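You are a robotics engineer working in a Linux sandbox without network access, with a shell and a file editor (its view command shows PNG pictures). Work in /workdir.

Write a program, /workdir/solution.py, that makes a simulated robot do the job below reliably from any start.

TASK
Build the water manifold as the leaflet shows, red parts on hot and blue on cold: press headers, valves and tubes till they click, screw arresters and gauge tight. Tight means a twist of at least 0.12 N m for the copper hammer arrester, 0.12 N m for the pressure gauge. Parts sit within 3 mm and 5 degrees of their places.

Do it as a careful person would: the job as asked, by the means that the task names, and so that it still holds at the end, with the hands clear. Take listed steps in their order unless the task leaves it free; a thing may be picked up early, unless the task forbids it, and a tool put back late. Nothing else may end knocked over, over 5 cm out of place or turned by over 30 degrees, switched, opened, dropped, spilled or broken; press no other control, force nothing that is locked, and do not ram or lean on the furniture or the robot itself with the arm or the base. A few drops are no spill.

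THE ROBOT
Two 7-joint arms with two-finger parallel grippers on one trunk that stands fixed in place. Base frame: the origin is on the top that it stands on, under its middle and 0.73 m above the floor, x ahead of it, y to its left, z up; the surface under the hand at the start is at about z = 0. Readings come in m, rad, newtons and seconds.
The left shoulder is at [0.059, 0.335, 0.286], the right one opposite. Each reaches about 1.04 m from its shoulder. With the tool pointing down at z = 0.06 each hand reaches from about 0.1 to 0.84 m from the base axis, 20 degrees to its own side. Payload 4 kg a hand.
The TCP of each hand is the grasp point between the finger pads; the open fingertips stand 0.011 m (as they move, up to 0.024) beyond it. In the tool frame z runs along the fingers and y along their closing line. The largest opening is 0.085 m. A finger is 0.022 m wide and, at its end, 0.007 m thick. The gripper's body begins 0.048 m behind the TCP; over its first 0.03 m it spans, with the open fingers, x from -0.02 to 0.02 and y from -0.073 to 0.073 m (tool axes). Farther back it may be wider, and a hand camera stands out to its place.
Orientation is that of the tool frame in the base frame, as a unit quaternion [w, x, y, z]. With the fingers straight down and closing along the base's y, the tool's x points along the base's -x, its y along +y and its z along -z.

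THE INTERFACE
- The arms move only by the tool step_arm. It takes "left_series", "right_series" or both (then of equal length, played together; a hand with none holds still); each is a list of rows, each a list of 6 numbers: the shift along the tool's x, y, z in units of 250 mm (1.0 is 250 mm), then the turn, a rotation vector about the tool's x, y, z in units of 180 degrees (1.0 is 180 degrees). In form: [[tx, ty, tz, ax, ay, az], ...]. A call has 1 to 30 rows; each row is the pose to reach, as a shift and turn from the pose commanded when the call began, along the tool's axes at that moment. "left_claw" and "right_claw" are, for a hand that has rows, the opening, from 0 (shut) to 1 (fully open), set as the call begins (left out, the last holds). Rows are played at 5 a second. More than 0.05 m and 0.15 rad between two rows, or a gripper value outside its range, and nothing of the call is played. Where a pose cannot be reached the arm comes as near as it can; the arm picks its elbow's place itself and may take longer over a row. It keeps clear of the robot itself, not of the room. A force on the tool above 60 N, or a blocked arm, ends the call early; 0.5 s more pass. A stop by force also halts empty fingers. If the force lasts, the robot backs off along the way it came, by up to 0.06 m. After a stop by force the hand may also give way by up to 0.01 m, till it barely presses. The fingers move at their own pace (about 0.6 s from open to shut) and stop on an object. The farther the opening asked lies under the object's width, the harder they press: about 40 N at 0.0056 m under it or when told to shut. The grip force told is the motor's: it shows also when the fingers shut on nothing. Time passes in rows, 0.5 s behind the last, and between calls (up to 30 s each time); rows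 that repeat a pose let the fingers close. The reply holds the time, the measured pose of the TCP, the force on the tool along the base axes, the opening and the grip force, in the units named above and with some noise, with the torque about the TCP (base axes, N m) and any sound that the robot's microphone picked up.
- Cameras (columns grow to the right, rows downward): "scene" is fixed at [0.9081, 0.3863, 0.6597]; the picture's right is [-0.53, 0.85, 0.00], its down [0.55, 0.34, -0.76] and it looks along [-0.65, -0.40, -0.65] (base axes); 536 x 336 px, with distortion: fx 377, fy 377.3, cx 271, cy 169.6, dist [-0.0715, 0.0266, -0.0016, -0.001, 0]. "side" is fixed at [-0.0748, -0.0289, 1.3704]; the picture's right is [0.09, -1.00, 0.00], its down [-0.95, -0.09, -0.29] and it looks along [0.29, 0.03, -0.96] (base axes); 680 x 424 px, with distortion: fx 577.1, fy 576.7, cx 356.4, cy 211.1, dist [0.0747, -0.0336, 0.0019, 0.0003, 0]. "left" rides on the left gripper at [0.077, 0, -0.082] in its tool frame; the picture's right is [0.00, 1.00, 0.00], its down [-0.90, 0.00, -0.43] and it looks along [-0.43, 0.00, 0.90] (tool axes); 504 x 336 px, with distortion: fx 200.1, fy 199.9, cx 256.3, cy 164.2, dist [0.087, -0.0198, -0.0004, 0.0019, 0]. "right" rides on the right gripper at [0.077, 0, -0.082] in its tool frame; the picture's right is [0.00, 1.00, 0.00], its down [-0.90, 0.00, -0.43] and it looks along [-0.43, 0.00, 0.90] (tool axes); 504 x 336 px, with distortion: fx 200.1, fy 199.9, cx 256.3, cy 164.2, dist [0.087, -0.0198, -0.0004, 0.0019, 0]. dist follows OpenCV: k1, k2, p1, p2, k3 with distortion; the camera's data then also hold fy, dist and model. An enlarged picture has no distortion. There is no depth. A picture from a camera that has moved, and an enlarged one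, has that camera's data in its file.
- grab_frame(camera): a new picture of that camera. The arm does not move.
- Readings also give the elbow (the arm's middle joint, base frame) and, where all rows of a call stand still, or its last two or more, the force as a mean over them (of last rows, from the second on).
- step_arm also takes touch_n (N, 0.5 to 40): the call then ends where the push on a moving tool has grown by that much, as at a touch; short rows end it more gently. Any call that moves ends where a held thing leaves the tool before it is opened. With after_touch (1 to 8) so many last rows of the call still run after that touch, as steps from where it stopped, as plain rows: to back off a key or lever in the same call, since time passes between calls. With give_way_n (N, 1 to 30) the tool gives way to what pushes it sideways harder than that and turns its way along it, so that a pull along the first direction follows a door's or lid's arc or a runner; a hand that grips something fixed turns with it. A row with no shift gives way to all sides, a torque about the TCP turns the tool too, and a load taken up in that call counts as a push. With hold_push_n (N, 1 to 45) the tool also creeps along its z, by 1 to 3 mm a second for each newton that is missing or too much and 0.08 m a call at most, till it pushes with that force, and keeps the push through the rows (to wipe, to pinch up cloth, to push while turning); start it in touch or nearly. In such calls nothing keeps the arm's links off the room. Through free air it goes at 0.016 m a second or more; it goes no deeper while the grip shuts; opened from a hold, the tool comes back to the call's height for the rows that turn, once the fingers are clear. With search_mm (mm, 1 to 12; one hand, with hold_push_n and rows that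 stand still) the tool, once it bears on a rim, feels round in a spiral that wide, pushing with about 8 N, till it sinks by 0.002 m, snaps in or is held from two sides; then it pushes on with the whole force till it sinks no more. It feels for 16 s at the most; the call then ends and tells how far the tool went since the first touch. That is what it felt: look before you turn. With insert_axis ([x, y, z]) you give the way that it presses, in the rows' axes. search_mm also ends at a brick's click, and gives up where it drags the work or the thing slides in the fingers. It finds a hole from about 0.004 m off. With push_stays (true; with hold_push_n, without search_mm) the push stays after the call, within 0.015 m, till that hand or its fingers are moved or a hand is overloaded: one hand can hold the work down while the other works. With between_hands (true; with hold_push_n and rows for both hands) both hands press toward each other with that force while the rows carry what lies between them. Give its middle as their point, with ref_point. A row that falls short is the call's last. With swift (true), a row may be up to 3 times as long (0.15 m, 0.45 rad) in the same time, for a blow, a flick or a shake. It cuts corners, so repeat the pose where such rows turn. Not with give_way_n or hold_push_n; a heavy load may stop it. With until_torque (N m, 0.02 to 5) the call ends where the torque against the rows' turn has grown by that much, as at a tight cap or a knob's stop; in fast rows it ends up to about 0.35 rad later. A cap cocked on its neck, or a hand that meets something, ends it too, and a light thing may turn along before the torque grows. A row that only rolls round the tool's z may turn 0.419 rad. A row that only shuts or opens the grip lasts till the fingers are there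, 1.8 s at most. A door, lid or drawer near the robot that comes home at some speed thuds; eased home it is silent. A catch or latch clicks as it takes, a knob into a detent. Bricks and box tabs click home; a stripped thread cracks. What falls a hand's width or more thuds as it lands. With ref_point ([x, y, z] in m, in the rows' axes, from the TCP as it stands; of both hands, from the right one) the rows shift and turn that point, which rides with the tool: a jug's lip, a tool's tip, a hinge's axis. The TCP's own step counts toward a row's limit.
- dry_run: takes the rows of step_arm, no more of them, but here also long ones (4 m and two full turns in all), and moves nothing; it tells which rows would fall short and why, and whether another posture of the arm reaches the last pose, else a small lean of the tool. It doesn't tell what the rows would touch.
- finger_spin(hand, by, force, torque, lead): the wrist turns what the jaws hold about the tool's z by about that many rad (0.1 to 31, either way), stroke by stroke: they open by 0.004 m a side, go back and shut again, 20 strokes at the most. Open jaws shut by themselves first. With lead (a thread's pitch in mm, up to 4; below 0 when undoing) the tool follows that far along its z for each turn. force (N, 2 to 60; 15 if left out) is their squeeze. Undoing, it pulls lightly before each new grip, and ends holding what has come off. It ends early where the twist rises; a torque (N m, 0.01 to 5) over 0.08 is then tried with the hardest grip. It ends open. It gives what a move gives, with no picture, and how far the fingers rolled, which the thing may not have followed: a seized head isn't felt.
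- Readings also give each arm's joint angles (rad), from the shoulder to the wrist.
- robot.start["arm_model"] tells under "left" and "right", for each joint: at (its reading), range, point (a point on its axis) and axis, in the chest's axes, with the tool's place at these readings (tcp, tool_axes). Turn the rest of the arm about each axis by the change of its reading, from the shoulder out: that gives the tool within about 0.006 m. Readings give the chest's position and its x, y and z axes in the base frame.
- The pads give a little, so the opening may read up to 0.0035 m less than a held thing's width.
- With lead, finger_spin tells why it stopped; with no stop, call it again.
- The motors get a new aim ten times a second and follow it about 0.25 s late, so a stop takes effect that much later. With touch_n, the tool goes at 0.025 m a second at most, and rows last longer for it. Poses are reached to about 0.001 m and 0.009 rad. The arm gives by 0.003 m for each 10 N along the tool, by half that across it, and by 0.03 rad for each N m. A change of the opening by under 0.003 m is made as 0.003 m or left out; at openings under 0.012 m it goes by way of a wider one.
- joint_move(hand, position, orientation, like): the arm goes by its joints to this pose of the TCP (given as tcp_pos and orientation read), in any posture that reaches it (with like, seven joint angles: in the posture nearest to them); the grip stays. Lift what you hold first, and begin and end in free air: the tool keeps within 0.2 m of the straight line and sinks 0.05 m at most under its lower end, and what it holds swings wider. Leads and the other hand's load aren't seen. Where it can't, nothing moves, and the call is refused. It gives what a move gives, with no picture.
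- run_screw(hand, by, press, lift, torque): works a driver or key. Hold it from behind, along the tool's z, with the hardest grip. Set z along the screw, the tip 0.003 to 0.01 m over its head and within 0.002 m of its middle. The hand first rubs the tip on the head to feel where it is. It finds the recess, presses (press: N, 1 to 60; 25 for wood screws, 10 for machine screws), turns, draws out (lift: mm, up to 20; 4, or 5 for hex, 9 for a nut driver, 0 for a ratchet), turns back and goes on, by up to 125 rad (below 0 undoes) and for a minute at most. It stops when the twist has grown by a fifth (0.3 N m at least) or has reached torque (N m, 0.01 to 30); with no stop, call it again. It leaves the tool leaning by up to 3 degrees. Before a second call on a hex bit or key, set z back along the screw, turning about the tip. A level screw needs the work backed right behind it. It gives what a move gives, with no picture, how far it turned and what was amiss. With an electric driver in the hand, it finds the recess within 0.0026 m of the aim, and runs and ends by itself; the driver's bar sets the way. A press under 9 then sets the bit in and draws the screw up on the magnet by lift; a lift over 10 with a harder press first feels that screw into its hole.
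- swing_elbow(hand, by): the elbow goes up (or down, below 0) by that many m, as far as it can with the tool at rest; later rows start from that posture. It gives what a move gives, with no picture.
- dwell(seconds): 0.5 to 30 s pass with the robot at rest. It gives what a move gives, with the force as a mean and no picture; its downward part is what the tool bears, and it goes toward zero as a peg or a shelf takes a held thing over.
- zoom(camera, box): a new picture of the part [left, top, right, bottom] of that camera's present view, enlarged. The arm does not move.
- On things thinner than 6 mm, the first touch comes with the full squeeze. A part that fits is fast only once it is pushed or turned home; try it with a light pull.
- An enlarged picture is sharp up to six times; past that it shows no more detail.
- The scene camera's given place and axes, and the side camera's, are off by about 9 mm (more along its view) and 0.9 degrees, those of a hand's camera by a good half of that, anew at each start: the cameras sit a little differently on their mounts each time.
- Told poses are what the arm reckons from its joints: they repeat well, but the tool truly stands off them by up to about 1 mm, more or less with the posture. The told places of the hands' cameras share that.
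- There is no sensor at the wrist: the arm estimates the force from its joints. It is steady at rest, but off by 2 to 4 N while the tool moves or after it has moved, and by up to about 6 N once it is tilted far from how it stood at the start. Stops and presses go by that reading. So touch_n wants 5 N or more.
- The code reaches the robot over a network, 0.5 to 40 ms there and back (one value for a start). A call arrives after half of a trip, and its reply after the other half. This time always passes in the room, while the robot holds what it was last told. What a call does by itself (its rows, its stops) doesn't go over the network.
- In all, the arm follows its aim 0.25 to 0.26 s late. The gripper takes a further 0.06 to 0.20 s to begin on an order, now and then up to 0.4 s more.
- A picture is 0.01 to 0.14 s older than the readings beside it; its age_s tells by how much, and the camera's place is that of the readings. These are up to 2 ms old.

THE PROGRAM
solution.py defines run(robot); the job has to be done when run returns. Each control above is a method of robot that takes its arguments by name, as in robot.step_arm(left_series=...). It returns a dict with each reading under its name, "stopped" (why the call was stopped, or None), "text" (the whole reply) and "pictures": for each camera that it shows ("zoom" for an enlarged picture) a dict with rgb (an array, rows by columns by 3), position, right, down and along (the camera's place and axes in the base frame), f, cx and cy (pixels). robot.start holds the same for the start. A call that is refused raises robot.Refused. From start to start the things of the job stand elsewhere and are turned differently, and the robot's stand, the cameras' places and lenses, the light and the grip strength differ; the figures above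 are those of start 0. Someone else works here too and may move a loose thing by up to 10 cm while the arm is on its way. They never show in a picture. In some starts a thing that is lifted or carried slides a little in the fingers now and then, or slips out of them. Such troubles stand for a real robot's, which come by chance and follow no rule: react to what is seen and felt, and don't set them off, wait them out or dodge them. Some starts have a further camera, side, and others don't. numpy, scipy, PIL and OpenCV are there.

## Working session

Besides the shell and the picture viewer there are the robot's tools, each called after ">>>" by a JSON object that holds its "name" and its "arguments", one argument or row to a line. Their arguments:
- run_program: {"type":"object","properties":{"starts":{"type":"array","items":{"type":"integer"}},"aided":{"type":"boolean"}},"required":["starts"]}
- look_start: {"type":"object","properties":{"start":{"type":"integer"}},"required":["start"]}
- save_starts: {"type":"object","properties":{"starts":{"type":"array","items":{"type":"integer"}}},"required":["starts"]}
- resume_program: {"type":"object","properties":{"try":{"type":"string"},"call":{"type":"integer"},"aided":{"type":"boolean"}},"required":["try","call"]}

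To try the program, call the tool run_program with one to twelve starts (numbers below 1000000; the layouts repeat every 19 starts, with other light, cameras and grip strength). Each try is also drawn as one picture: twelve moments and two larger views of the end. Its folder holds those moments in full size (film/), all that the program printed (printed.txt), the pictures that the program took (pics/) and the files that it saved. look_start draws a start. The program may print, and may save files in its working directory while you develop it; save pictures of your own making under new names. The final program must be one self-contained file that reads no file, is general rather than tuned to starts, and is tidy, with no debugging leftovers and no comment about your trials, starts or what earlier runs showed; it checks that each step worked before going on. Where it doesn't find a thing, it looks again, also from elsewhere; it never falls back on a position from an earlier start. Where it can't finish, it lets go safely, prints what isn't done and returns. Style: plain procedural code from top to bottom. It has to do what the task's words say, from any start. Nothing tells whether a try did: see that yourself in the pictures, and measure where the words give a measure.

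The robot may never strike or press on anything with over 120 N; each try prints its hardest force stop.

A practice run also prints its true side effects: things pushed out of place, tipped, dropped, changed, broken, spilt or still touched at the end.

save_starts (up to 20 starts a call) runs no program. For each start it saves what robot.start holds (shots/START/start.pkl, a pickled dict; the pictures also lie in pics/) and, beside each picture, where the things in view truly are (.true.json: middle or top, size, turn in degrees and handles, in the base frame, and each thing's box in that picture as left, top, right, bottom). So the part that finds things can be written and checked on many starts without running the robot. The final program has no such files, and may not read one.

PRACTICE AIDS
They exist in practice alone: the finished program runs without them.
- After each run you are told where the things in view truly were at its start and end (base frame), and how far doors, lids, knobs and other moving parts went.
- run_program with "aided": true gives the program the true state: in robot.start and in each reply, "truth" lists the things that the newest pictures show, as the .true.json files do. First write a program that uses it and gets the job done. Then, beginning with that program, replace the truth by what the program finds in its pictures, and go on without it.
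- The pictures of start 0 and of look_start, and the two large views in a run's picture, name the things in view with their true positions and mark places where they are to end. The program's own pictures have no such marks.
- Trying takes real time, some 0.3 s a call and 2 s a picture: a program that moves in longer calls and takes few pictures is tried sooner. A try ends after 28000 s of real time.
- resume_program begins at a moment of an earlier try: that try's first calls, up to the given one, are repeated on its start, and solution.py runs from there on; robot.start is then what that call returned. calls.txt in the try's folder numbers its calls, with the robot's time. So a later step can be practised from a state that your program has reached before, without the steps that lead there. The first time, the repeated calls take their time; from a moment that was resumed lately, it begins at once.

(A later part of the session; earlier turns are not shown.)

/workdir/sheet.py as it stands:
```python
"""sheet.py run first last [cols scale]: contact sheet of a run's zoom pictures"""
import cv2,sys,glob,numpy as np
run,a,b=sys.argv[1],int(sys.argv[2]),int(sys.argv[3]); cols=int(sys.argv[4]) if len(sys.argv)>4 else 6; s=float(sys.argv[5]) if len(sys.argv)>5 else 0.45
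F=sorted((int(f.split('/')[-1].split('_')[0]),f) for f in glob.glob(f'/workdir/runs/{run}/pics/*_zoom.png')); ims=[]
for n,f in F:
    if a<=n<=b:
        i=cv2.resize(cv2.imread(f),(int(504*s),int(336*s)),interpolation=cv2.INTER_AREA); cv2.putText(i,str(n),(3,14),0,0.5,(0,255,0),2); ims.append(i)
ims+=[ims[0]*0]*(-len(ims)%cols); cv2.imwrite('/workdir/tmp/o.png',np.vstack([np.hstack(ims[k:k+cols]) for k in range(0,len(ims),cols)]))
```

>>> {"name": "run_program", "arguments": {
  "starts": [6028,7000,7001,7002,7003,7004,7005,7006,7007,7008,7009,7010],
  "aided": false
}}

```text
start 6028: the program ran to its end; ended at 2088 s after 829 calls; force stops 0; side effects: none; picture: runs/037_start6028/film.png
truly, at the start (base frame, m): hot water header middle [0.4, 0.012, 0.015], turned -97.0 degrees; cold water header middle [0.479, -0.006, 0.026], turned -89.0 degrees; copper hammer arrester middle [0.41, 0.169, 0.014], turned 56.0 degrees; copper hammer arrester middle [0.321, -0.235, 0.014], turned -160.0 degrees; pressure gauge middle [0.328, -0.152, 0.024], turned -99.0 degrees; blue handled valve middle [0.462, -0.272, 0.011], turned 22.0 degrees; blue handled valve middle [0.153, 0.052, 0.011], turned -15.0 degrees; blue handled valve middle [0.239, -0.222, 0.011], turned -70.0 degrees; red handled valve middle [0.194, 0.302, 0.011], turned 109.0 degrees; red handled valve middle [0.339, 0.258, 0.011], turned -46.0 degrees; red handled valve middle [0.427, 0.294, 0.011], turned 12.0 degrees; red tube middle [0.24, 0.342, 0.051], turned -90.0 degrees; red tube middle [0.3, 0.342, 0.051], turned -90.0 degrees; red tube middle [0.36, 0.342, 0.051], turned -90.0 degrees; blue tube middle [0.24, -0.288, 0.051], turned -90.0 degrees; blue tube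 middle [0.3, -0.288, 0.051], turned -90.0 degrees
truly, at the end (base frame, m): hot water header middle [0.242, 0.027, 0.044], turned -90.0 degrees; cold water header middle [0.328, 0.027, 0.044], turned -90.0 degrees; copper hammer arrester middle [0.242, -0.055, 0.102], turned 23.0 degrees; copper hammer arrester middle [0.328, -0.028, 0.102], turned -179.0 degrees; pressure gauge middle [0.328, -0.083, 0.076], turned -81.0 degrees; blue handled valve middle [0.321, 0.137, 0.082], turned -89.0 degrees; blue handled valve middle [0.322, 0.027, 0.082], turned -89.0 degrees; blue handled valve middle [0.322, 0.082, 0.082], turned -90.0 degrees; red handled valve middle [0.236, 0.055, 0.082], turned -91.0 degrees; red handled valve middle [0.236, -0.001, 0.082], turned -90.0 degrees; red handled valve middle [0.236, 0.109, 0.082], turned -89.0 degrees; red tube middle [0.242, 0.0, 0.139], turned -91.0 degrees; red tube middle [0.242, 0.055, 0.139], turned 160.0 degrees; red tube middle [0.242, 0.11, 0.139], turned 179.0 degrees; blue tube middle [0.328, 0.137, 0.139], turned -29.0 degrees; blue tube middle [0.328, 0.027, 0.139], turned -119.0 degrees
Trying again: the arrester slipped in the fingers
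Trying again: the left arm was stopped on its way: stopped (left hand): the held thing left the tool; the commanded pose is now the measured one
Trying again: the spot for the blue valve was not free
Trying again: the right arm was stopped on its way: stopped (right hand): the held thing left the tool; the commanded pose is now the measured one
Trying again: the spot for the red valve was not free
Trying again: the red valve sits askew in the fingers
The manifold is built.

start 7000: the program ran to its end; ended at 1482 s after 576 calls; force stops 0; side effects: none; picture: runs/037_start7000/film.png
truly, at the start (base frame, m): hot water header middle [0.405, 0.062, 0.026], turned -91.0 degrees; cold water header middle [0.455, 0.038, 0.026], turned -90.0 degrees; copper hammer arrester middle [0.52, 0.338, 0.014], turned -3.0 degrees; copper hammer arrester middle [0.434, -0.178, 0.014], turned -80.0 degrees; pressure gauge middle [0.566, -0.282, 0.024], turned 154.0 degrees; blue handled valve middle [0.473, -0.34, 0.011], turned -38.0 degrees; blue handled valve middle [0.232, -0.343, 0.011], turned 52.0 degrees; blue handled valve middle [0.141, -0.177, 0.011], turned 14.0 degrees; red handled valve middle [0.161, 0.166, 0.011], turned 29.0 degrees; red handled valve middle [0.361, 0.286, 0.011], turned -71.0 degrees; red handled valve middle [0.183, 0.002, 0.011], turned -3.0 degrees; red tube middle [0.24, 0.342, 0.051], turned -90.0 degrees; red tube middle [0.3, 0.342, 0.051], turned -90.0 degrees; red tube middle [0.36, 0.342, 0.051], turned -90.0 degrees; blue tube middle [0.24, -0.288, 0.051], turned -90.0 degrees; blue tube middle [0.3, -0.288, 0.051], turned -90.0 degrees
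truly, at the end (base frame, m): hot water header middle [0.242, 0.027, 0.044], turned -90.0 degrees; cold water header middle [0.328, 0.027, 0.044], turned -90.0 degrees; copper hammer arrester middle [0.242, -0.055, 0.102], turned -1.0 degrees; copper hammer arrester middle [0.328, -0.028, 0.102], turned 5.0 degrees; pressure gauge middle [0.328, -0.083, 0.076], turned -159.0 degrees; blue handled valve middle [0.322, 0.137, 0.082], turned -90.0 degrees; blue handled valve middle [0.322, 0.082, 0.082], turned -91.0 degrees; blue handled valve middle [0.322, 0.027, 0.082], turned -90.0 degrees; red handled valve middle [0.236, 0.054, 0.082], turned -90.0 degrees; red handled valve middle [0.235, 0.11, 0.082], turned -91.0 degrees; red handled valve middle [0.236, -0.001, 0.082], turned -89.0 degrees; red tube middle [0.242, 0.0, 0.139], turned -91.0 degrees; red tube middle [0.242, 0.055, 0.139], turned 152.0 degrees; red tube middle [0.242, 0.11, 0.139], turned 179.0 degrees; blue tube middle [0.328, 0.137, 0.139], turned -30.0 degrees; blue tube middle [0.328, 0.027, 0.139], turned -120.0 degrees
The manifold is built.

start 7001: the program ran to its end; ended at 2994 s after 1084 calls; force stops 0; side effects: none; picture: runs/037_start7001/film.png
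truly, at the start (base frame, m): hot water header middle [0.39, 0.024, 0.026], turned -85.0 degrees; cold water header middle [0.471, 0.027, 0.026], turned -90.0 degrees; copper hammer arrester middle [0.322, 0.242, 0.014], turned 151.0 degrees; copper hammer arrester middle [0.352, -0.248, 0.014], turned 2.0 degrees; pressure gauge middle [0.444, -0.32, 0.024], turned 58.0 degrees; blue handled valve middle [0.27, -0.37, 0.011], turned -155.0 degrees; blue handled valve middle [0.374, -0.162, 0.013], turned 70.0 degrees; blue handled valve middle [0.214, -0.199, 0.011], turned 32.0 degrees; red handled valve middle [0.179, 0.324, 0.011], turned 70.0 degrees; red handled valve middle [0.141, 0.182, 0.011], turned -156.0 degrees; red handled valve middle [0.446, 0.335, 0.011], turned -32.0 degrees; red tube middle [0.24, 0.342, 0.051], turned -90.0 degrees; red tube middle [0.3, 0.342, 0.051], turned -90.0 degrees; red tube middle [0.36, 0.342, 0.051], turned -90.0 degrees; blue tube middle [0.24, -0.288, 0.051], turned -90.0 degrees; blue tube middle [0.3, -0.288, 0.051], turned -90.0 degrees
truly, at the end (base frame, m): hot water header middle [0.242, 0.027, 0.044], turned -90.0 degrees; cold water header middle [0.328, 0.027, 0.044], turned -90.0 degrees; copper hammer arrester middle [0.242, -0.056, 0.102], turned -148.0 degrees; copper hammer arrester middle [0.328, -0.028, 0.102], turned 142.0 degrees; pressure gauge middle [0.328, -0.083, 0.076], turned 82.0 degrees; blue handled valve middle [0.322, 0.137, 0.082], turned -90.0 degrees; blue handled valve middle [0.322, 0.027, 0.082], turned -90.0 degrees; blue handled valve middle [0.322, 0.082, 0.082], turned -89.0 degrees; red handled valve middle [0.236, 0.055, 0.082], turned -91.0 degrees; red handled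 valve middle [0.236, -0.001, 0.082], turned -89.0 degrees; red handled valve middle [0.236, 0.109, 0.082], turned -90.0 degrees; red tube middle [0.24, 0.342, 0.051], turned -90.0 degrees; red tube middle [0.3, 0.342, 0.051], turned -90.0 degrees; red tube middle [0.36, 0.342, 0.051], turned -90.0 degrees; blue tube middle [0.328, 0.082, 0.139], turned -120.0 degrees; blue tube middle [0.328, 0.027, 0.139], turned -120.0 degrees
Trying again: the left arm was stopped on its way: stopped (left hand): the held thing left the tool; the commanded pose is now the measured one
Trying again: the left arm was stopped on its way: stopped (left hand): the held thing left the tool; the commanded pose is now the measured one
Stopped: the blue tube could not be mounted
Not done: blue tube 3, red tube 1, red tube 2, red tube 3

start 7002: the program ran to its end; ended at 1756 s after 725 calls; force stops 0; side effects: none; picture: runs/037_start7002/film.png
truly, at the start (base frame, m): hot water header middle [0.396, 0.007, 0.026], turned -84.0 degrees; cold water header middle [0.461, 0.029, 0.026], turned -92.0 degrees; copper hammer arrester middle [0.177, 0.22, 0.014], turned -19.0 degrees; copper hammer arrester middle [0.07, -0.216, 0.014], turned 44.0 degrees; pressure gauge middle [0.224, -0.37, 0.024], turned -146.0 degrees; blue handled valve middle [0.545, -0.311, 0.011], turned 135.0 degrees; blue handled valve middle [0.342, -0.175, 0.011], turned -110.0 degrees; blue handled valve middle [0.161, -0.097, 0.011], turned 139.0 degrees; red handled valve middle [0.183, 0.34, 0.011], turned 46.0 degrees; red handled valve middle [0.404, 0.239, 0.011], turned 122.0 degrees; red handled valve middle [0.514, 0.33, 0.011], turned -111.0 degrees; red tube middle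 [0.24, 0.342, 0.051], turned -90.0 degrees; red tube middle [0.3, 0.342, 0.051], turned -90.0 degrees; red tube middle [0.36, 0.342, 0.051], turned -90.0 degrees; blue tube middle [0.24, -0.288, 0.051], turned -90.0 degrees; blue tube middle [0.3, -0.288, 0.051], turned -90.0 degrees
truly, at the end (base frame, m): hot water header middle [0.242, 0.027, 0.044], turned -90.0 degrees; cold water header middle [0.328, 0.027, 0.044], turned -90.0 degrees; copper hammer arrester middle [0.328, -0.028, 0.102], turned -93.0 degrees; copper hammer arrester middle [0.242, -0.056, 0.102], turned 147.0 degrees; pressure gauge middle [0.328, -0.083, 0.076], turned -173.0 degrees; blue handled valve middle [0.322, 0.137, 0.082], turned -90.0 degrees; blue handled valve middle [0.322, 0.027, 0.082], turned -90.0 degrees; blue handled valve middle [0.322, 0.082, 0.082], turned -90.0 degrees; red handled valve middle [0.236, 0.054, 0.082], turned -90.0 degrees; red handled valve middle [0.236, -0.001, 0.082], turned -90.0 degrees; red handled valve middle [0.236, 0.109, 0.082], turned -89.0 degrees; red tube middle [0.242, -0.001, 0.139], turned -90.0 degrees; red tube middle [0.242, 0.054, 0.139], turned 180.0 degrees; red tube middle [0.242, 0.109, 0.139], turned -121.0 degrees; blue tube middle [0.328, 0.137, 0.139], turned 15.0 degrees; blue tube middle [0.328, 0.082, 0.139], turned -90.0 degrees
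Trying again: the left arm was stopped on its way: stopped (left hand): the held thing left the tool; the commanded pose is now the measured one
Trying again: the left arm was stopped on its way: stopped (left hand): the held thing left the tool; the commanded pose is now the measured one
Trying again: the left arm was stopped on its way: stopped (left hand): the held thing left the tool; the commanded pose is now the measured one
The manifold is built.

start 7003: the program ran to its end; ended at 1589 s after 641 calls; force stops 0; side effects: none; picture: runs/037_start7003/film.png
truly, at the start (base frame, m): hot water header middle [0.401, 0.01, 0.015], turned 87.0 degrees; cold water header middle [0.476, 0.01, 0.026], turned -92.0 degrees; copper hammer arrester middle [0.479, 0.262, 0.014], turned 16.0 degrees; copper hammer arrester middle [0.36, -0.36, 0.014], turned -28.0 degrees; pressure gauge middle [0.442, -0.282, 0.024], turned 23.0 degrees; blue handled valve middle [0.564, -0.254, 0.011], turned -161.0 degrees; blue handled valve middle [0.167, 0.014, 0.011], turned -147.0 degrees; blue handled valve middle [0.464, -0.19, 0.011], turned 79.0 degrees; red handled valve middle [0.18, 0.142, 0.011], turned -16.0 degrees; red handled valve middle [0.357, 0.221, 0.011], turned -41.0 degrees; red handled valve middle [0.205, 0.258, 0.011], turned -153.0 degrees; red tube middle [0.24, 0.342, 0.051], turned -90.0 degrees; red tube middle [0.3, 0.342, 0.051], turned -90.0 degrees; red tube middle [0.36, 0.342, 0.051], turned -90.0 degrees; blue tube middle [0.24, -0.288, 0.051], turned -90.0 degrees; blue tube middle [0.3, -0.288, 0.051], turned -90.0 degrees
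truly, at the end (base frame, m): hot water header middle [0.242, 0.027, 0.044], turned -90.0 degrees; cold water header middle [0.328, 0.027, 0.044], turned -90.0 degrees; copper hammer arrester middle [0.328, -0.028, 0.102], turned -59.0 degrees; copper hammer arrester middle [0.242, -0.055, 0.102], turned 3.0 degrees; pressure gauge middle [0.328, -0.083, 0.076], turned 81.0 degrees; blue handled valve middle [0.322, 0.137, 0.082], turned -91.0 degrees; blue handled valve middle [0.322, 0.027, 0.082], turned -89.0 degrees; blue handled valve middle [0.322, 0.082, 0.082], turned -90.0 degrees; red handled valve middle [0.236, 0.0, 0.082], turned -90.0 degrees; red handled valve middle [0.236, 0.11, 0.082], turned -91.0 degrees; red handled valve middle [0.236, 0.054, 0.082], turned -90.0 degrees; red tube middle [0.242, 0.0, 0.139], turned -150.0 degrees; red tube middle [0.242, 0.055, 0.139], turned 180.0 degrees; red tube middle [0.242, 0.11, 0.139], turned 180.0 degrees; blue tube middle [0.328, 0.137, 0.139], turned 0.0 degrees; blue tube middle [0.328, 0.027, 0.139], turned -60.0 degrees
The manifold is built.

start 7004: the program ran to its end; ended at 1523 s after 610 calls; force stops 0; side effects: none; picture: runs/037_start7004/film.png
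truly, at the start (base frame, m): hot water header middle [0.423, 0.171, 0.026], turned -92.0 degrees; cold water header middle [0.482, 0.216, 0.026], turned -92.0 degrees; copper hammer arrester middle [0.167, 0.416, 0.014], turned -7.0 degrees; copper hammer arrester middle [0.43, -0.047, 0.014], turned 105.0 degrees; pressure gauge middle [0.489, -0.151, 0.024], turned 155.0 degrees; blue handled valve middle [0.119, -0.049, 0.011], turned 117.0 degrees; blue handled valve middle [0.146, 0.19, 0.011], turned 109.0 degrees; blue handled valve middle [0.526, -0.057, 0.011], turned -2.0 degrees; red handled valve middle [0.321, 0.483, 0.011], turned 100.0 degrees; red handled valve middle [0.426, 0.437, 0.011], turned -44.0 degrees; red handled valve middle [0.521, 0.495, 0.011], turned 166.0 degrees; red tube middle [0.24, 0.542, 0.051], turned -90.0 degrees; red tube middle [0.3, 0.542, 0.051], turned -90.0 degrees; red tube middle [0.36, 0.542, 0.051], turned -90.0 degrees; blue tube middle [0.24, -0.088, 0.051], turned -90.0 degrees; blue tube middle [0.3, -0.088, 0.051], turned -90.0 degrees
truly, at the end (base frame, m): hot water header middle [0.242, 0.227, 0.044], turned -90.0 degrees; cold water header middle [0.328, 0.227, 0.044], turned -90.0 degrees; copper hammer arrester middle [0.242, 0.144, 0.102], turned -100.0 degrees; copper hammer arrester middle [0.328, 0.172, 0.102], turned 122.0 degrees; pressure gauge middle [0.328, 0.117, 0.076], turned -167.0 degrees; blue handled valve middle [0.322, 0.282, 0.082], turned -90.0 degrees; blue handled valve middle [0.322, 0.227, 0.082], turned -90.0 degrees; blue handled valve middle [0.322, 0.337, 0.082], turned -89.0 degrees; red handled valve middle [0.236, 0.2, 0.082], turned -91.0 degrees; red handled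 valve middle [0.236, 0.254, 0.082], turned -90.0 degrees; red handled valve middle [0.236, 0.31, 0.082], turned -91.0 degrees; red tube middle [0.242, 0.199, 0.139], turned -121.0 degrees; red tube middle [0.242, 0.254, 0.139], turned -92.0 degrees; red tube middle [0.242, 0.309, 0.139], turned -91.0 degrees; blue tube middle [0.328, 0.282, 0.139], turned -160.0 degrees; blue tube middle [0.328, 0.227, 0.139], turned -89.0 degrees
Trying again: the right arm was stopped on its way: stopped (right hand): the held thing left the tool; the commanded pose is now the measured one
The manifold is built.

start 7005: the program ran to its end; ended at 2167 s after 841 calls; force stops 0; side effects: none; picture: runs/037_start7005/film.png
truly, at the start (base frame, m): hot water header middle [0.394, 0.057, 0.015], turned 86.0 degrees; cold water header middle [0.471, 0.227, 0.026], turned -90.0 degrees; copper hammer arrester middle [0.402, 0.385, 0.014], turned 88.0 degrees; copper hammer arrester middle [0.183, 0.12, 0.014], turned -80.0 degrees; pressure gauge middle [0.464, -0.155, 0.024], turned 11.0 degrees; blue handled valve middle [0.303, -0.004, 0.011], turned -66.0 degrees; blue handled valve middle [0.172, -0.152, 0.011], turned -52.0 degrees; blue handled valve middle [0.354, -0.161, 0.011], turned 7.0 degrees; red handled valve middle [0.167, 0.32, 0.011], turned -19.0 degrees; red handled valve middle [0.457, 0.422, 0.011], turned 168.0 degrees; red handled valve middle [0.1, 0.505, 0.011], turned 18.0 degrees; red tube middle [0.24, 0.542, 0.051], turned -90.0 degrees; red tube middle [0.3, 0.542, 0.051], turned -90.0 degrees; red tube middle [0.36, 0.542, 0.051], turned -90.0 degrees; blue tube middle [0.24, -0.088, 0.051], turned -90.0 degrees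; blue tube middle [0.3, -0.088, 0.051], turned -90.0 degrees
truly, at the end (base frame, m): hot water header middle [0.242, 0.227, 0.044], turned -90.0 degrees; cold water header middle [0.328, 0.227, 0.044], turned -90.0 degrees; copper hammer arrester middle [0.242, 0.144, 0.102], turned 31.0 degrees; copper hammer arrester middle [0.328, 0.172, 0.102], turned -69.0 degrees; pressure gauge middle [0.328, 0.117, 0.076], turned 35.0 degrees; blue handled valve middle [0.322, 0.227, 0.082], turned -89.0 degrees; blue handled valve middle [0.322, 0.337, 0.082], turned -89.0 degrees; blue handled valve middle [0.322, 0.282, 0.082], turned -91.0 degrees; red handled valve middle [0.236, 0.2, 0.082], turned -91.0 degrees; red handled valve middle [0.236, 0.255, 0.082], turned -90.0 degrees; red handled valve middle [0.236, 0.31, 0.082], turned -92.0 degrees; red tube middle [0.242, 0.199, 0.139], turned -150.0 degrees; red tube middle [0.242, 0.254, 0.139], turned -90.0 degrees; red tube middle [0.242, 0.309, 0.139], turned -91.0 degrees; blue tube middle [0.328, 0.337, 0.139], turned 0.0 degrees; blue tube middle [0.328, 0.227, 0.139], turned -119.0 degrees
Trying again: the right arm was stopped on its way: stopped (right hand): the held thing left the tool; the commanded pose is now the measured one
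Trying again: the right arm was stopped on its way: stopped (right hand): the held thing left the tool; the commanded pose is now the measured one
Trying again: the left arm was stopped on its way: stopped (left hand): the held thing left the tool; the commanded pose is now the measured one
Trying again: the red valve slipped in the fingers
Trying again: the left arm was stopped on its way: stopped (left hand): the held thing left the tool; the commanded pose is now the measured one
The manifold is built.

start 7006: the program ran to its end; ended at 1581 s after 595 calls; force stops 0; side effects: none; picture: runs/037_start7006/film.png
truly, at the start (base frame, m): hot water header middle [0.385, 0.011, 0.026], turned -90.0 degrees; cold water header middle [0.47, 0.075, 0.026], turned -88.0 degrees; copper hammer arrester middle [0.48, 0.298, 0.014], turned -154.0 degrees; copper hammer arrester middle [0.441, -0.141, 0.014], turned 98.0 degrees; pressure gauge middle [0.611, -0.278, 0.024], turned 17.0 degrees; blue handled valve middle [0.112, -0.144, 0.011], turned -10.0 degrees; blue handled valve middle [0.314, -0.369, 0.011], turned -156.0 degrees; blue handled valve middle [0.237, -0.189, 0.011], turned -17.0 degrees; red handled valve middle [0.162, 0.157, 0.011], turned 122.0 degrees; red handled valve middle [0.267, 0.229, 0.011], turned -155.0 degrees; red handled valve middle [0.161, 0.291, 0.011], turned -165.0 degrees; red tube middle [0.24, 0.342, 0.051], turned -90.0 degrees; red tube middle [0.3, 0.342, 0.051], turned -90.0 degrees; red tube middle [0.36, 0.342, 0.051], turned -90.0 degrees; blue tube middle [0.24, -0.288, 0.051], turned -90.0 degrees; blue tube middle [0.3, -0.288, 0.051], turned -90.0 degrees
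truly, at the end (base frame, m): hot water header middle [0.242, 0.027, 0.044], turned -90.0 degrees; cold water header middle [0.328, 0.027, 0.044], turned -90.0 degrees; copper hammer arrester middle [0.242, -0.056, 0.102], turned -147.0 degrees; copper hammer arrester middle [0.328, -0.028, 0.102], turned 121.0 degrees; pressure gauge middle [0.328, -0.083, 0.076], turned 79.0 degrees; blue handled valve middle [0.322, 0.082, 0.082], turned -90.0 degrees; blue handled valve middle [0.322, 0.137, 0.082], turned -90.0 degrees; blue handled valve middle [0.322, 0.027, 0.082], turned -89.0 degrees; red handled valve middle [0.236, -0.001, 0.082], turned -89.0 degrees; red handled valve middle [0.236, 0.054, 0.082], turned -89.0 degrees; red handled valve middle [0.236, 0.109, 0.082], turned -89.0 degrees; red tube middle [0.242, -0.001, 0.139], turned -30.0 degrees; red tube middle [0.242, 0.054, 0.139], turned -180.0 degrees; red tube middle [0.242, 0.109, 0.139], turned -150.0 degrees; blue tube middle [0.328, 0.137, 0.139], turned -120.0 degrees; blue tube middle [0.328, 0.027, 0.139], turned -120.0 degrees
The manifold is built.

start 7007: the program ran to its end; ended at 2063 s after 904 calls; force stops 0; side effects: none; picture: runs/037_start7007/film.png
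truly, at the start (base frame, m): hot water header middle [0.407, 0.577, 0.015], turned -88.0 degrees; cold water header middle [0.487, 0.407, 0.026], turned -88.0 degrees; copper hammer arrester middle [0.477, 0.676, 0.014], turned -105.0 degrees; copper hammer arrester middle [0.347, 0.234, 0.014], turned -170.0 degrees; pressure gauge middle [0.1, 0.111, 0.024], turned 56.0 degrees; blue handled valve middle [0.143, 0.32, 0.011], turned 165.0 degrees; blue handled valve middle [0.096, 0.221, 0.011], turned -110.0 degrees; blue handled valve middle [0.464, 0.12, 0.011], turned -141.0 degrees; red handled valve middle [0.126, 0.479, 0.011], turned 20.0 degrees; red handled valve middle [0.172, 0.585, 0.011], turned 72.0 degrees; red handled valve middle [0.097, 0.691, 0.011], turned 25.0 degrees; red tube middle [0.24, 0.742, 0.051], turned -90.0 degrees; red tube middle [0.3, 0.742, 0.051], turned -90.0 degrees; red tube middle [0.36, 0.742, 0.051], turned -90.0 degrees; blue tube middle [0.24, 0.112, 0.051], turned -90.0 degrees; blue tube middle [0.3, 0.112, 0.051], turned -90.0 degrees
truly, at the end (base frame, m): hot water header middle [0.242, 0.427, 0.044], turned -90.0 degrees; cold water header middle [0.328, 0.427, 0.044], turned -90.0 degrees; copper hammer arrester middle [0.242, 0.344, 0.102], turned -118.0 degrees; copper hammer arrester middle [0.328, 0.372, 0.102], turned -150.0 degrees; pressure gauge middle [0.328, 0.317, 0.076], turned -35.0 degrees; blue handled valve middle [0.322, 0.427, 0.082], turned -90.0 degrees; blue handled valve middle [0.322, 0.482, 0.082], turned -90.0 degrees; blue handled valve middle [0.322, 0.537, 0.082], turned -90.0 degrees; red handled valve middle [0.236, 0.454, 0.082], turned -90.0 degrees; red handled valve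 middle [0.236, 0.4, 0.082], turned -90.0 degrees; red handled valve middle [0.236, 0.509, 0.082], turned -90.0 degrees; red tube middle [0.242, 0.399, 0.139], turned -89.0 degrees; red tube middle [0.242, 0.454, 0.139], turned -90.0 degrees; red tube middle [0.242, 0.509, 0.139], turned -120.0 degrees; blue tube middle [0.328, 0.537, 0.139], turned 0.0 degrees; blue tube middle [0.328, 0.427, 0.139], turned -59.0 degrees
Trying again: the blue header sits askew in the fingers
Trying again: the left arm was stopped on its way: stopped (left hand): the arm was blocked; the commanded pose is now the measured one
Trying again: the blue header slipped in the fingers
The manifold is built.

start 7008: the program ran to its end; ended at 2011 s after 748 calls; force stops 0; side effects: none; picture: runs/037_start7008/film.png
truly, at the start (base frame, m): hot water header middle [0.409, 0.083, 0.026], turned -94.0 degrees; cold water header middle [0.484, 0.106, 0.026], turned -93.0 degrees; copper hammer arrester middle [0.482, 0.335, 0.014], turned 80.0 degrees; copper hammer arrester middle [0.526, -0.168, 0.014], turned 89.0 degrees; pressure gauge middle [0.41, -0.255, 0.024], turned 55.0 degrees; blue handled valve middle [0.182, -0.203, 0.011], turned 6.0 degrees; blue handled valve middle [0.205, -0.302, 0.011], turned -171.0 degrees; blue handled valve middle [0.4, -0.119, 0.011], turned -36.0 degrees; red handled valve middle [0.406, 0.387, 0.011], turned -73.0 degrees; red handled valve middle [0.164, 0.272, 0.011], turned -145.0 degrees; red handled valve middle [0.394, 0.255, 0.011], turned -159.0 degrees; red tube middle [0.24, 0.442, 0.051], turned -90.0 degrees; red tube middle [0.3, 0.442, 0.051], turned -90.0 degrees; red tube middle [0.36, 0.442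, 0.051], turned -90.0 degrees; blue tube middle [0.24, -0.188, 0.051], turned -90.0 degrees; blue tube middle [0.3, -0.188, 0.051], turned -90.0 degrees
truly, at the end (base frame, m): hot water header middle [0.242, 0.127, 0.044], turned -90.0 degrees; cold water header middle [0.328, 0.127, 0.044], turned -90.0 degrees; copper hammer arrester middle [0.328, 0.072, 0.102], turned 31.0 degrees; copper hammer arrester middle [0.242, 0.045, 0.102], turned 126.0 degrees; pressure gauge middle [0.328, 0.017, 0.076], turned 97.0 degrees; blue handled valve middle [0.322, 0.182, 0.082], turned -89.0 degrees; blue handled valve middle [0.322, 0.237, 0.082], turned -90.0 degrees; blue handled valve middle [0.322, 0.127, 0.082], turned -90.0 degrees; red handled valve middle [0.236, 0.209, 0.082], turned -89.0 degrees; red handled valve middle [0.236, 0.099, 0.082], turned -89.0 degrees; red handled valve middle [0.236, 0.154, 0.082], turned -90.0 degrees; red tube middle [0.242, 0.1, 0.139], turned -109.0 degrees; red tube middle [0.242, 0.155, 0.139], turned 180.0 degrees; red tube middle [0.242, 0.21, 0.139], turned -90.0 degrees; blue tube middle [0.328, 0.237, 0.139], turned 1.0 degrees; blue tube middle [0.328, 0.127, 0.139], turned -89.0 degrees
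Trying again: the blue header slipped in the fingers
Trying again: the left arm was stopped on its way: stopped (left hand): the held thing left the tool; the commanded pose is now the measured one
Trying again: the left arm was stopped on its way: stopped (left hand): the held thing left the tool; the commanded pose is now the measured one
Trying again: the right arm was stopped on its way: stopped (right hand): the held thing left the tool; the commanded pose is now the measured one
The manifold is built.

start 7009: the program ran to its end; ended at 1569 s after 638 calls; force stops 0; side effects: none; picture: runs/037_start7009/film.png
truly, at the start (base frame, m): hot water header middle [0.409, 0.049, 0.026], turned -89.0 degrees; cold water header middle [0.469, 0.099, 0.026], turned -94.0 degrees; copper hammer arrester middle [0.538, 0.319, 0.014], turned 10.0 degrees; copper hammer arrester middle [0.133, -0.186, 0.014], turned 47.0 degrees; pressure gauge middle [0.397, -0.351, 0.024], turned -14.0 degrees; blue handled valve middle [0.436, -0.259, 0.011], turned 161.0 degrees; blue handled valve middle [0.256, -0.226, 0.011], turned 7.0 degrees; blue handled valve middle [0.325, -0.165, 0.011], turned 139.0 degrees; red handled valve middle [0.23, 0.24, 0.011], turned 32.0 degrees; red handled valve middle [0.007, 0.159, 0.011], turned 129.0 degrees; red handled valve middle [0.183, 0.147, 0.011], turned 7.0 degrees; red tube middle [0.24, 0.342, 0.051], turned -90.0 degrees; red tube middle [0.3, 0.342, 0.051], turned -90.0 degrees; red tube middle [0.36, 0.342, 0.051], turned -90.0 degrees; blue tube middle [0.24, -0.288, 0.051], turned -90.0 degrees; blue tube middle [0.3, -0.288, 0.051], turned -90.0 degrees
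truly, at the end (base frame, m): hot water header middle [0.242, 0.027, 0.044], turned -90.0 degrees; cold water header middle [0.328, 0.027, 0.044], turned -90.0 degrees; copper hammer arrester middle [0.242, -0.056, 0.102], turned -89.0 degrees; copper hammer arrester middle [0.328, -0.028, 0.102], turned -32.0 degrees; pressure gauge middle [0.328, -0.083, 0.076], turned 148.0 degrees; blue handled valve middle [0.322, 0.137, 0.082], turned -90.0 degrees; blue handled valve middle [0.322, 0.082, 0.082], turned -90.0 degrees; blue handled valve middle [0.322, 0.027, 0.082], turned -89.0 degrees; red handled valve middle [0.236, 0.054, 0.082], turned -89.0 degrees; red handled valve middle [0.236, 0.109, 0.082], turned -90.0 degrees; red handled valve middle [0.236, -0.001, 0.082], turned -89.0 degrees; red tube middle [0.242, -0.001, 0.139], turned -150.0 degrees; red tube middle [0.242, 0.054, 0.139], turned -180.0 degrees; red tube middle [0.242, 0.109, 0.139], turned -150.0 degrees; blue tube middle [0.328, 0.137, 0.139], turned -120.0 degrees; blue tube middle [0.328, 0.027, 0.139], turned -119.0 degrees
The manifold is built.

start 7010: the program ran to its end; ended at 1501 s after 589 calls; force stops 0; side effects: none; picture: runs/037_start7010/film.png
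truly, at the start (base frame, m): hot water header middle [0.383, 0.43, 0.026], turned -90.0 degrees; cold water header middle [0.467, 0.426, 0.026], turned -94.0 degrees; copper hammer arrester middle [0.077, 0.62, 0.014], turned -78.0 degrees; copper hammer arrester middle [0.3, 0.178, 0.014], turned 175.0 degrees; pressure gauge middle [0.485, 0.087, 0.024], turned -130.0 degrees; blue handled valve middle [0.182, 0.318, 0.011], turned -13.0 degrees; blue handled valve middle [0.234, 0.048, 0.011], turned -179.0 degrees; blue handled valve middle [0.43, 0.227, 0.011], turned -78.0 degrees; red handled valve middle [0.117, 0.504, 0.011], turned 21.0 degrees; red handled valve middle [0.181, 0.389, 0.011], turned -11.0 degrees; red handled valve middle [0.389, 0.612, 0.011], turned 152.0 degrees; red tube middle [0.24, 0.742, 0.051], turned -90.0 degrees; red tube middle [0.3, 0.742, 0.051], turned -90.0 degrees; red tube middle [0.36, 0.742, 0.051], turned -90.0 degrees; blue tube middle [0.24, 0.112, 0.051], turned -90.0 degrees; blue tube middle [0.3, 0.112, 0.051], turned -90.0 degrees
truly, at the end (base frame, m): hot water header middle [0.242, 0.427, 0.044], turned -90.0 degrees; cold water header middle [0.328, 0.427, 0.044], turned -90.0 degrees; copper hammer arrester middle [0.242, 0.344, 0.102], turned -89.0 degrees; copper hammer arrester middle [0.328, 0.372, 0.102], turned 91.0 degrees; pressure gauge middle [0.328, 0.317, 0.076], turned -107.0 degrees; blue handled valve middle [0.322, 0.427, 0.082], turned -91.0 degrees; blue handled valve middle [0.322, 0.537, 0.082], turned -90.0 degrees; blue handled valve middle [0.322, 0.482, 0.082], turned -90.0 degrees; red handled valve middle [0.236, 0.509, 0.082], turned -90.0 degrees; red handled valve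 middle [0.236, 0.399, 0.082], turned -90.0 degrees; red handled valve middle [0.236, 0.454, 0.082], turned -90.0 degrees; red tube middle [0.242, 0.399, 0.139], turned -59.0 degrees; red tube middle [0.242, 0.454, 0.139], turned -60.0 degrees; red tube middle [0.242, 0.509, 0.139], turned -60.0 degrees; blue tube middle [0.328, 0.537, 0.139], turned -51.0 degrees; blue tube middle [0.328, 0.427, 0.139], turned -60.0 degrees
Trying again: the left arm was stopped on its way: stopped (left hand): the held thing left the tool; the commanded pose is now the measured one
The manifold is built.
```

```bash
cd /workdir; cmp solution.py old/final_d.py && echo same; ls runs/037_start7001/pics | grep png | sort -n | awk -F_ '$1>520 {printf "%s ", $1}'; echo; sed -n 520,680p runs/037_start7001/calls.txt | awk '{printf "%s %s %s|", $1,$2,substr($4,1,1)} END {print ""}'
```

```text
same
530 531 534 535 537 538 542 557 572 581 588 598 609 610 612 613 615 616 619 631 633 643 652 654 667 673 675 676 678 679 681 682 686 692 694 695 698 699 701 702 706 712 714 715 717 718 720 721 726 732 734 735 737 738 740 741 745 751 753 754 756 757 760 761 765 771 773 774 776 777 779 780 784 791 793 794 796 797 799 800 804 810 812 813 815 816 818 819 824 830 832 833 835 836 838 839 843 849 851 852 854 855 857 858 863 869 871 872 874 875 877 878 882 888 890 891 893 894 896 897 902 908 910 911 913 914 916 917 921 927 929 930 932 933 935 936 940 947 949 950 952 953 955 956 960 966 968 969 971 972 974 975 979 985 987 988 991 992 994 995 999 1005 1007 1008 1010 1011 1013 1014 1018 1024 1026 1027 1029 1030 1032 1033 1038 1044 1046 1047 1049 1050 1052 1053 1057 1063 1065 1066 1068 1069 1071 1072 1076 1082 1084 1085 1087 1088 1090 1091 1096 1102 1104 1105 1107 1108 1110 1111 1115 1121 1123 1124 1126 1127 1129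 1130 1134 1140 
520 1417.7 j|521 1418.8 s|522 1418.8 z|523 1419.7 s|524 1422.4 s|525 1424.0 s|526 1425.1 s|527 1429.4 j|528 1432.3 j|529 1436.6 j|530 1436.6 z|531 1437.5 s|532 1439.3 s|533 1441.2 s|534 1441.9 s|535 1442.8 s|536 1444.3 s|537 1444.3 z|538 1446.0 s|539 1446.8 j|540 1448.5 s|541 1450.4 s|542 1451.1 s|543 1452.0 s|544 1453.6 s|545 1454.8 s|546 1459.6 j|547 1459.6 z|548 1460.4 s|549 1463.4 s|550 1464.3 s|551 1465.4 s|552 1470.0 s|553 1472.1 j|554 1473.6 j|555 1474.6 d|556 1476.3 s|557 1478.0 j|558 1478.0 z|559 1478.0 z|560 1483.7 j|561 1483.7 z|562 1483.8 z|563 1490.0 j|564 1490.0 z|565 1490.0 z|566 1493.7 s|567 1496.5 j|568 1496.5 z|569 1498.0 s|570 1501.0 s|571 1501.9 s|572 1503.0 s|573 1508.4 s|574 1510.9 j|575 1512.3 j|576 1513.8 j|577 1514.8 j|578 1515.8 s|579 1515.8 z|580 1516.7 s|581 1516.7 z|582 1517.4 s|583 1519.2 s|584 1521.1 s|585 1521.8 s|586 1523.3 s|587 1525.0 s|588 1526.3 s|589 1527.2 s|590 1530.0 j|591 1530.0 z|592 1530.8 s|593 1533.8 s|594 1534.8 s|595 1536.0 s|596 1541.8 j|597 1544.4 j|598 1546.1 j|599 1547.1 j|600 1547.1 z|601 1548.0 s|602 1548.0 z|603 1548.7 s|604 1550.5 s|605 1552.4 s|606 1553.1 s|607 1554.6 s|608 1556.3 s|609 1577.2 j|610 1580.6 j|611 1581.7 s|612 1585.0 j|613 1588.1 j|614 1588.1 z|615 1589.0 s|616 1590.2 s|617 1597.1 s|618 1598.0 s|619 1598.9 s|620 1598.9 z|621 1600.3 j|622 1600.3 z|623 1600.3 z|624 1606.0 j|625 1606.0 z|626 1606.0 z|627 1612.0 j|628 1612.0 z|629 1612.0 z|630 1635.4 s|631 1645.7 j|632 1646.8 s|633 1646.8 z|634 1647.6 s|635 1648.9 s|636 1655.8 s|637 1656.5 s|638 1657.4 s|639 1657.4 z|640 1658.8 j|641 1658.8 z|642 1658.9 z|643 1664.1 j|644 1664.1 z|645 1664.1 z|646 1670.0 j|647 1670.1 z|648 1670.1 z|649 1693.8 s|650 1704.0 j|651 1705.2 s|652 1705.2 z|653 1706.0 s|654 1707.2 s|655 1714.2 s|656 1714.8 s|657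 1715.8 s|658 1715.8 z|659 1717.2 j|660 1717.2 z|661 1717.3 z|662 1722.4 j|663 1722.4 z|664 1722.5 z|665 1728.4 j|666 1728.4 z|667 1728.4 z|668 1752.0 s|669 1762.2 j|670 1763.3 s|671 1763.3 z|672 1764.2 s|673 1765.4 s|674 1772.3 s|675 1773.0 s|676 1773.9 s|677 1773.9 z|678 1775.4 j|679 1775.4 z|680 1775.4 z|
```

View /workdir/runs/037_start7001/film.png

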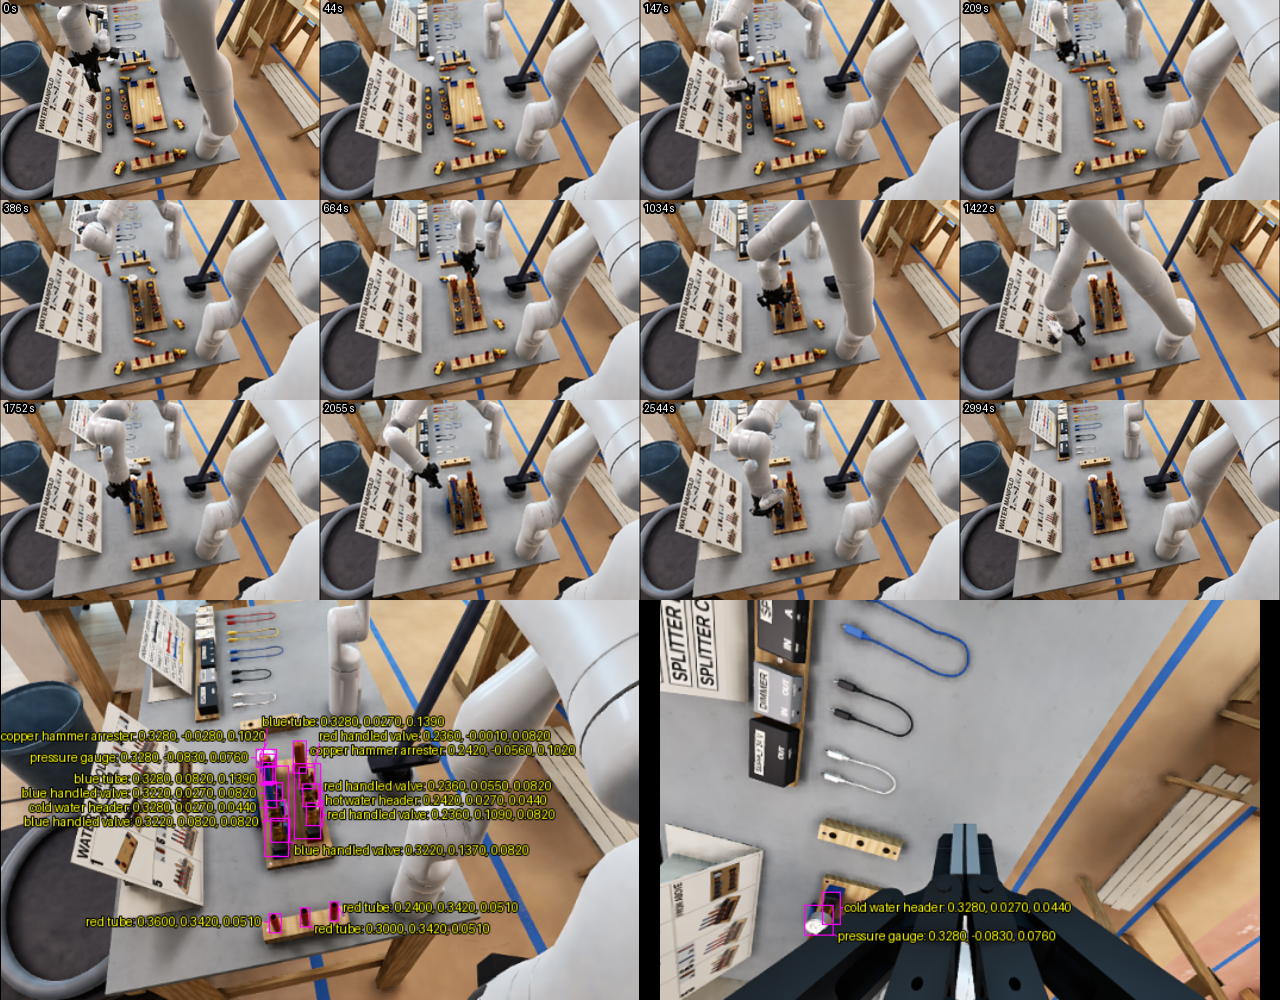

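```bash
cd /workdir; python sheet.py 037_start7001 598 712 6 0.55
```

```text
(no output)
```

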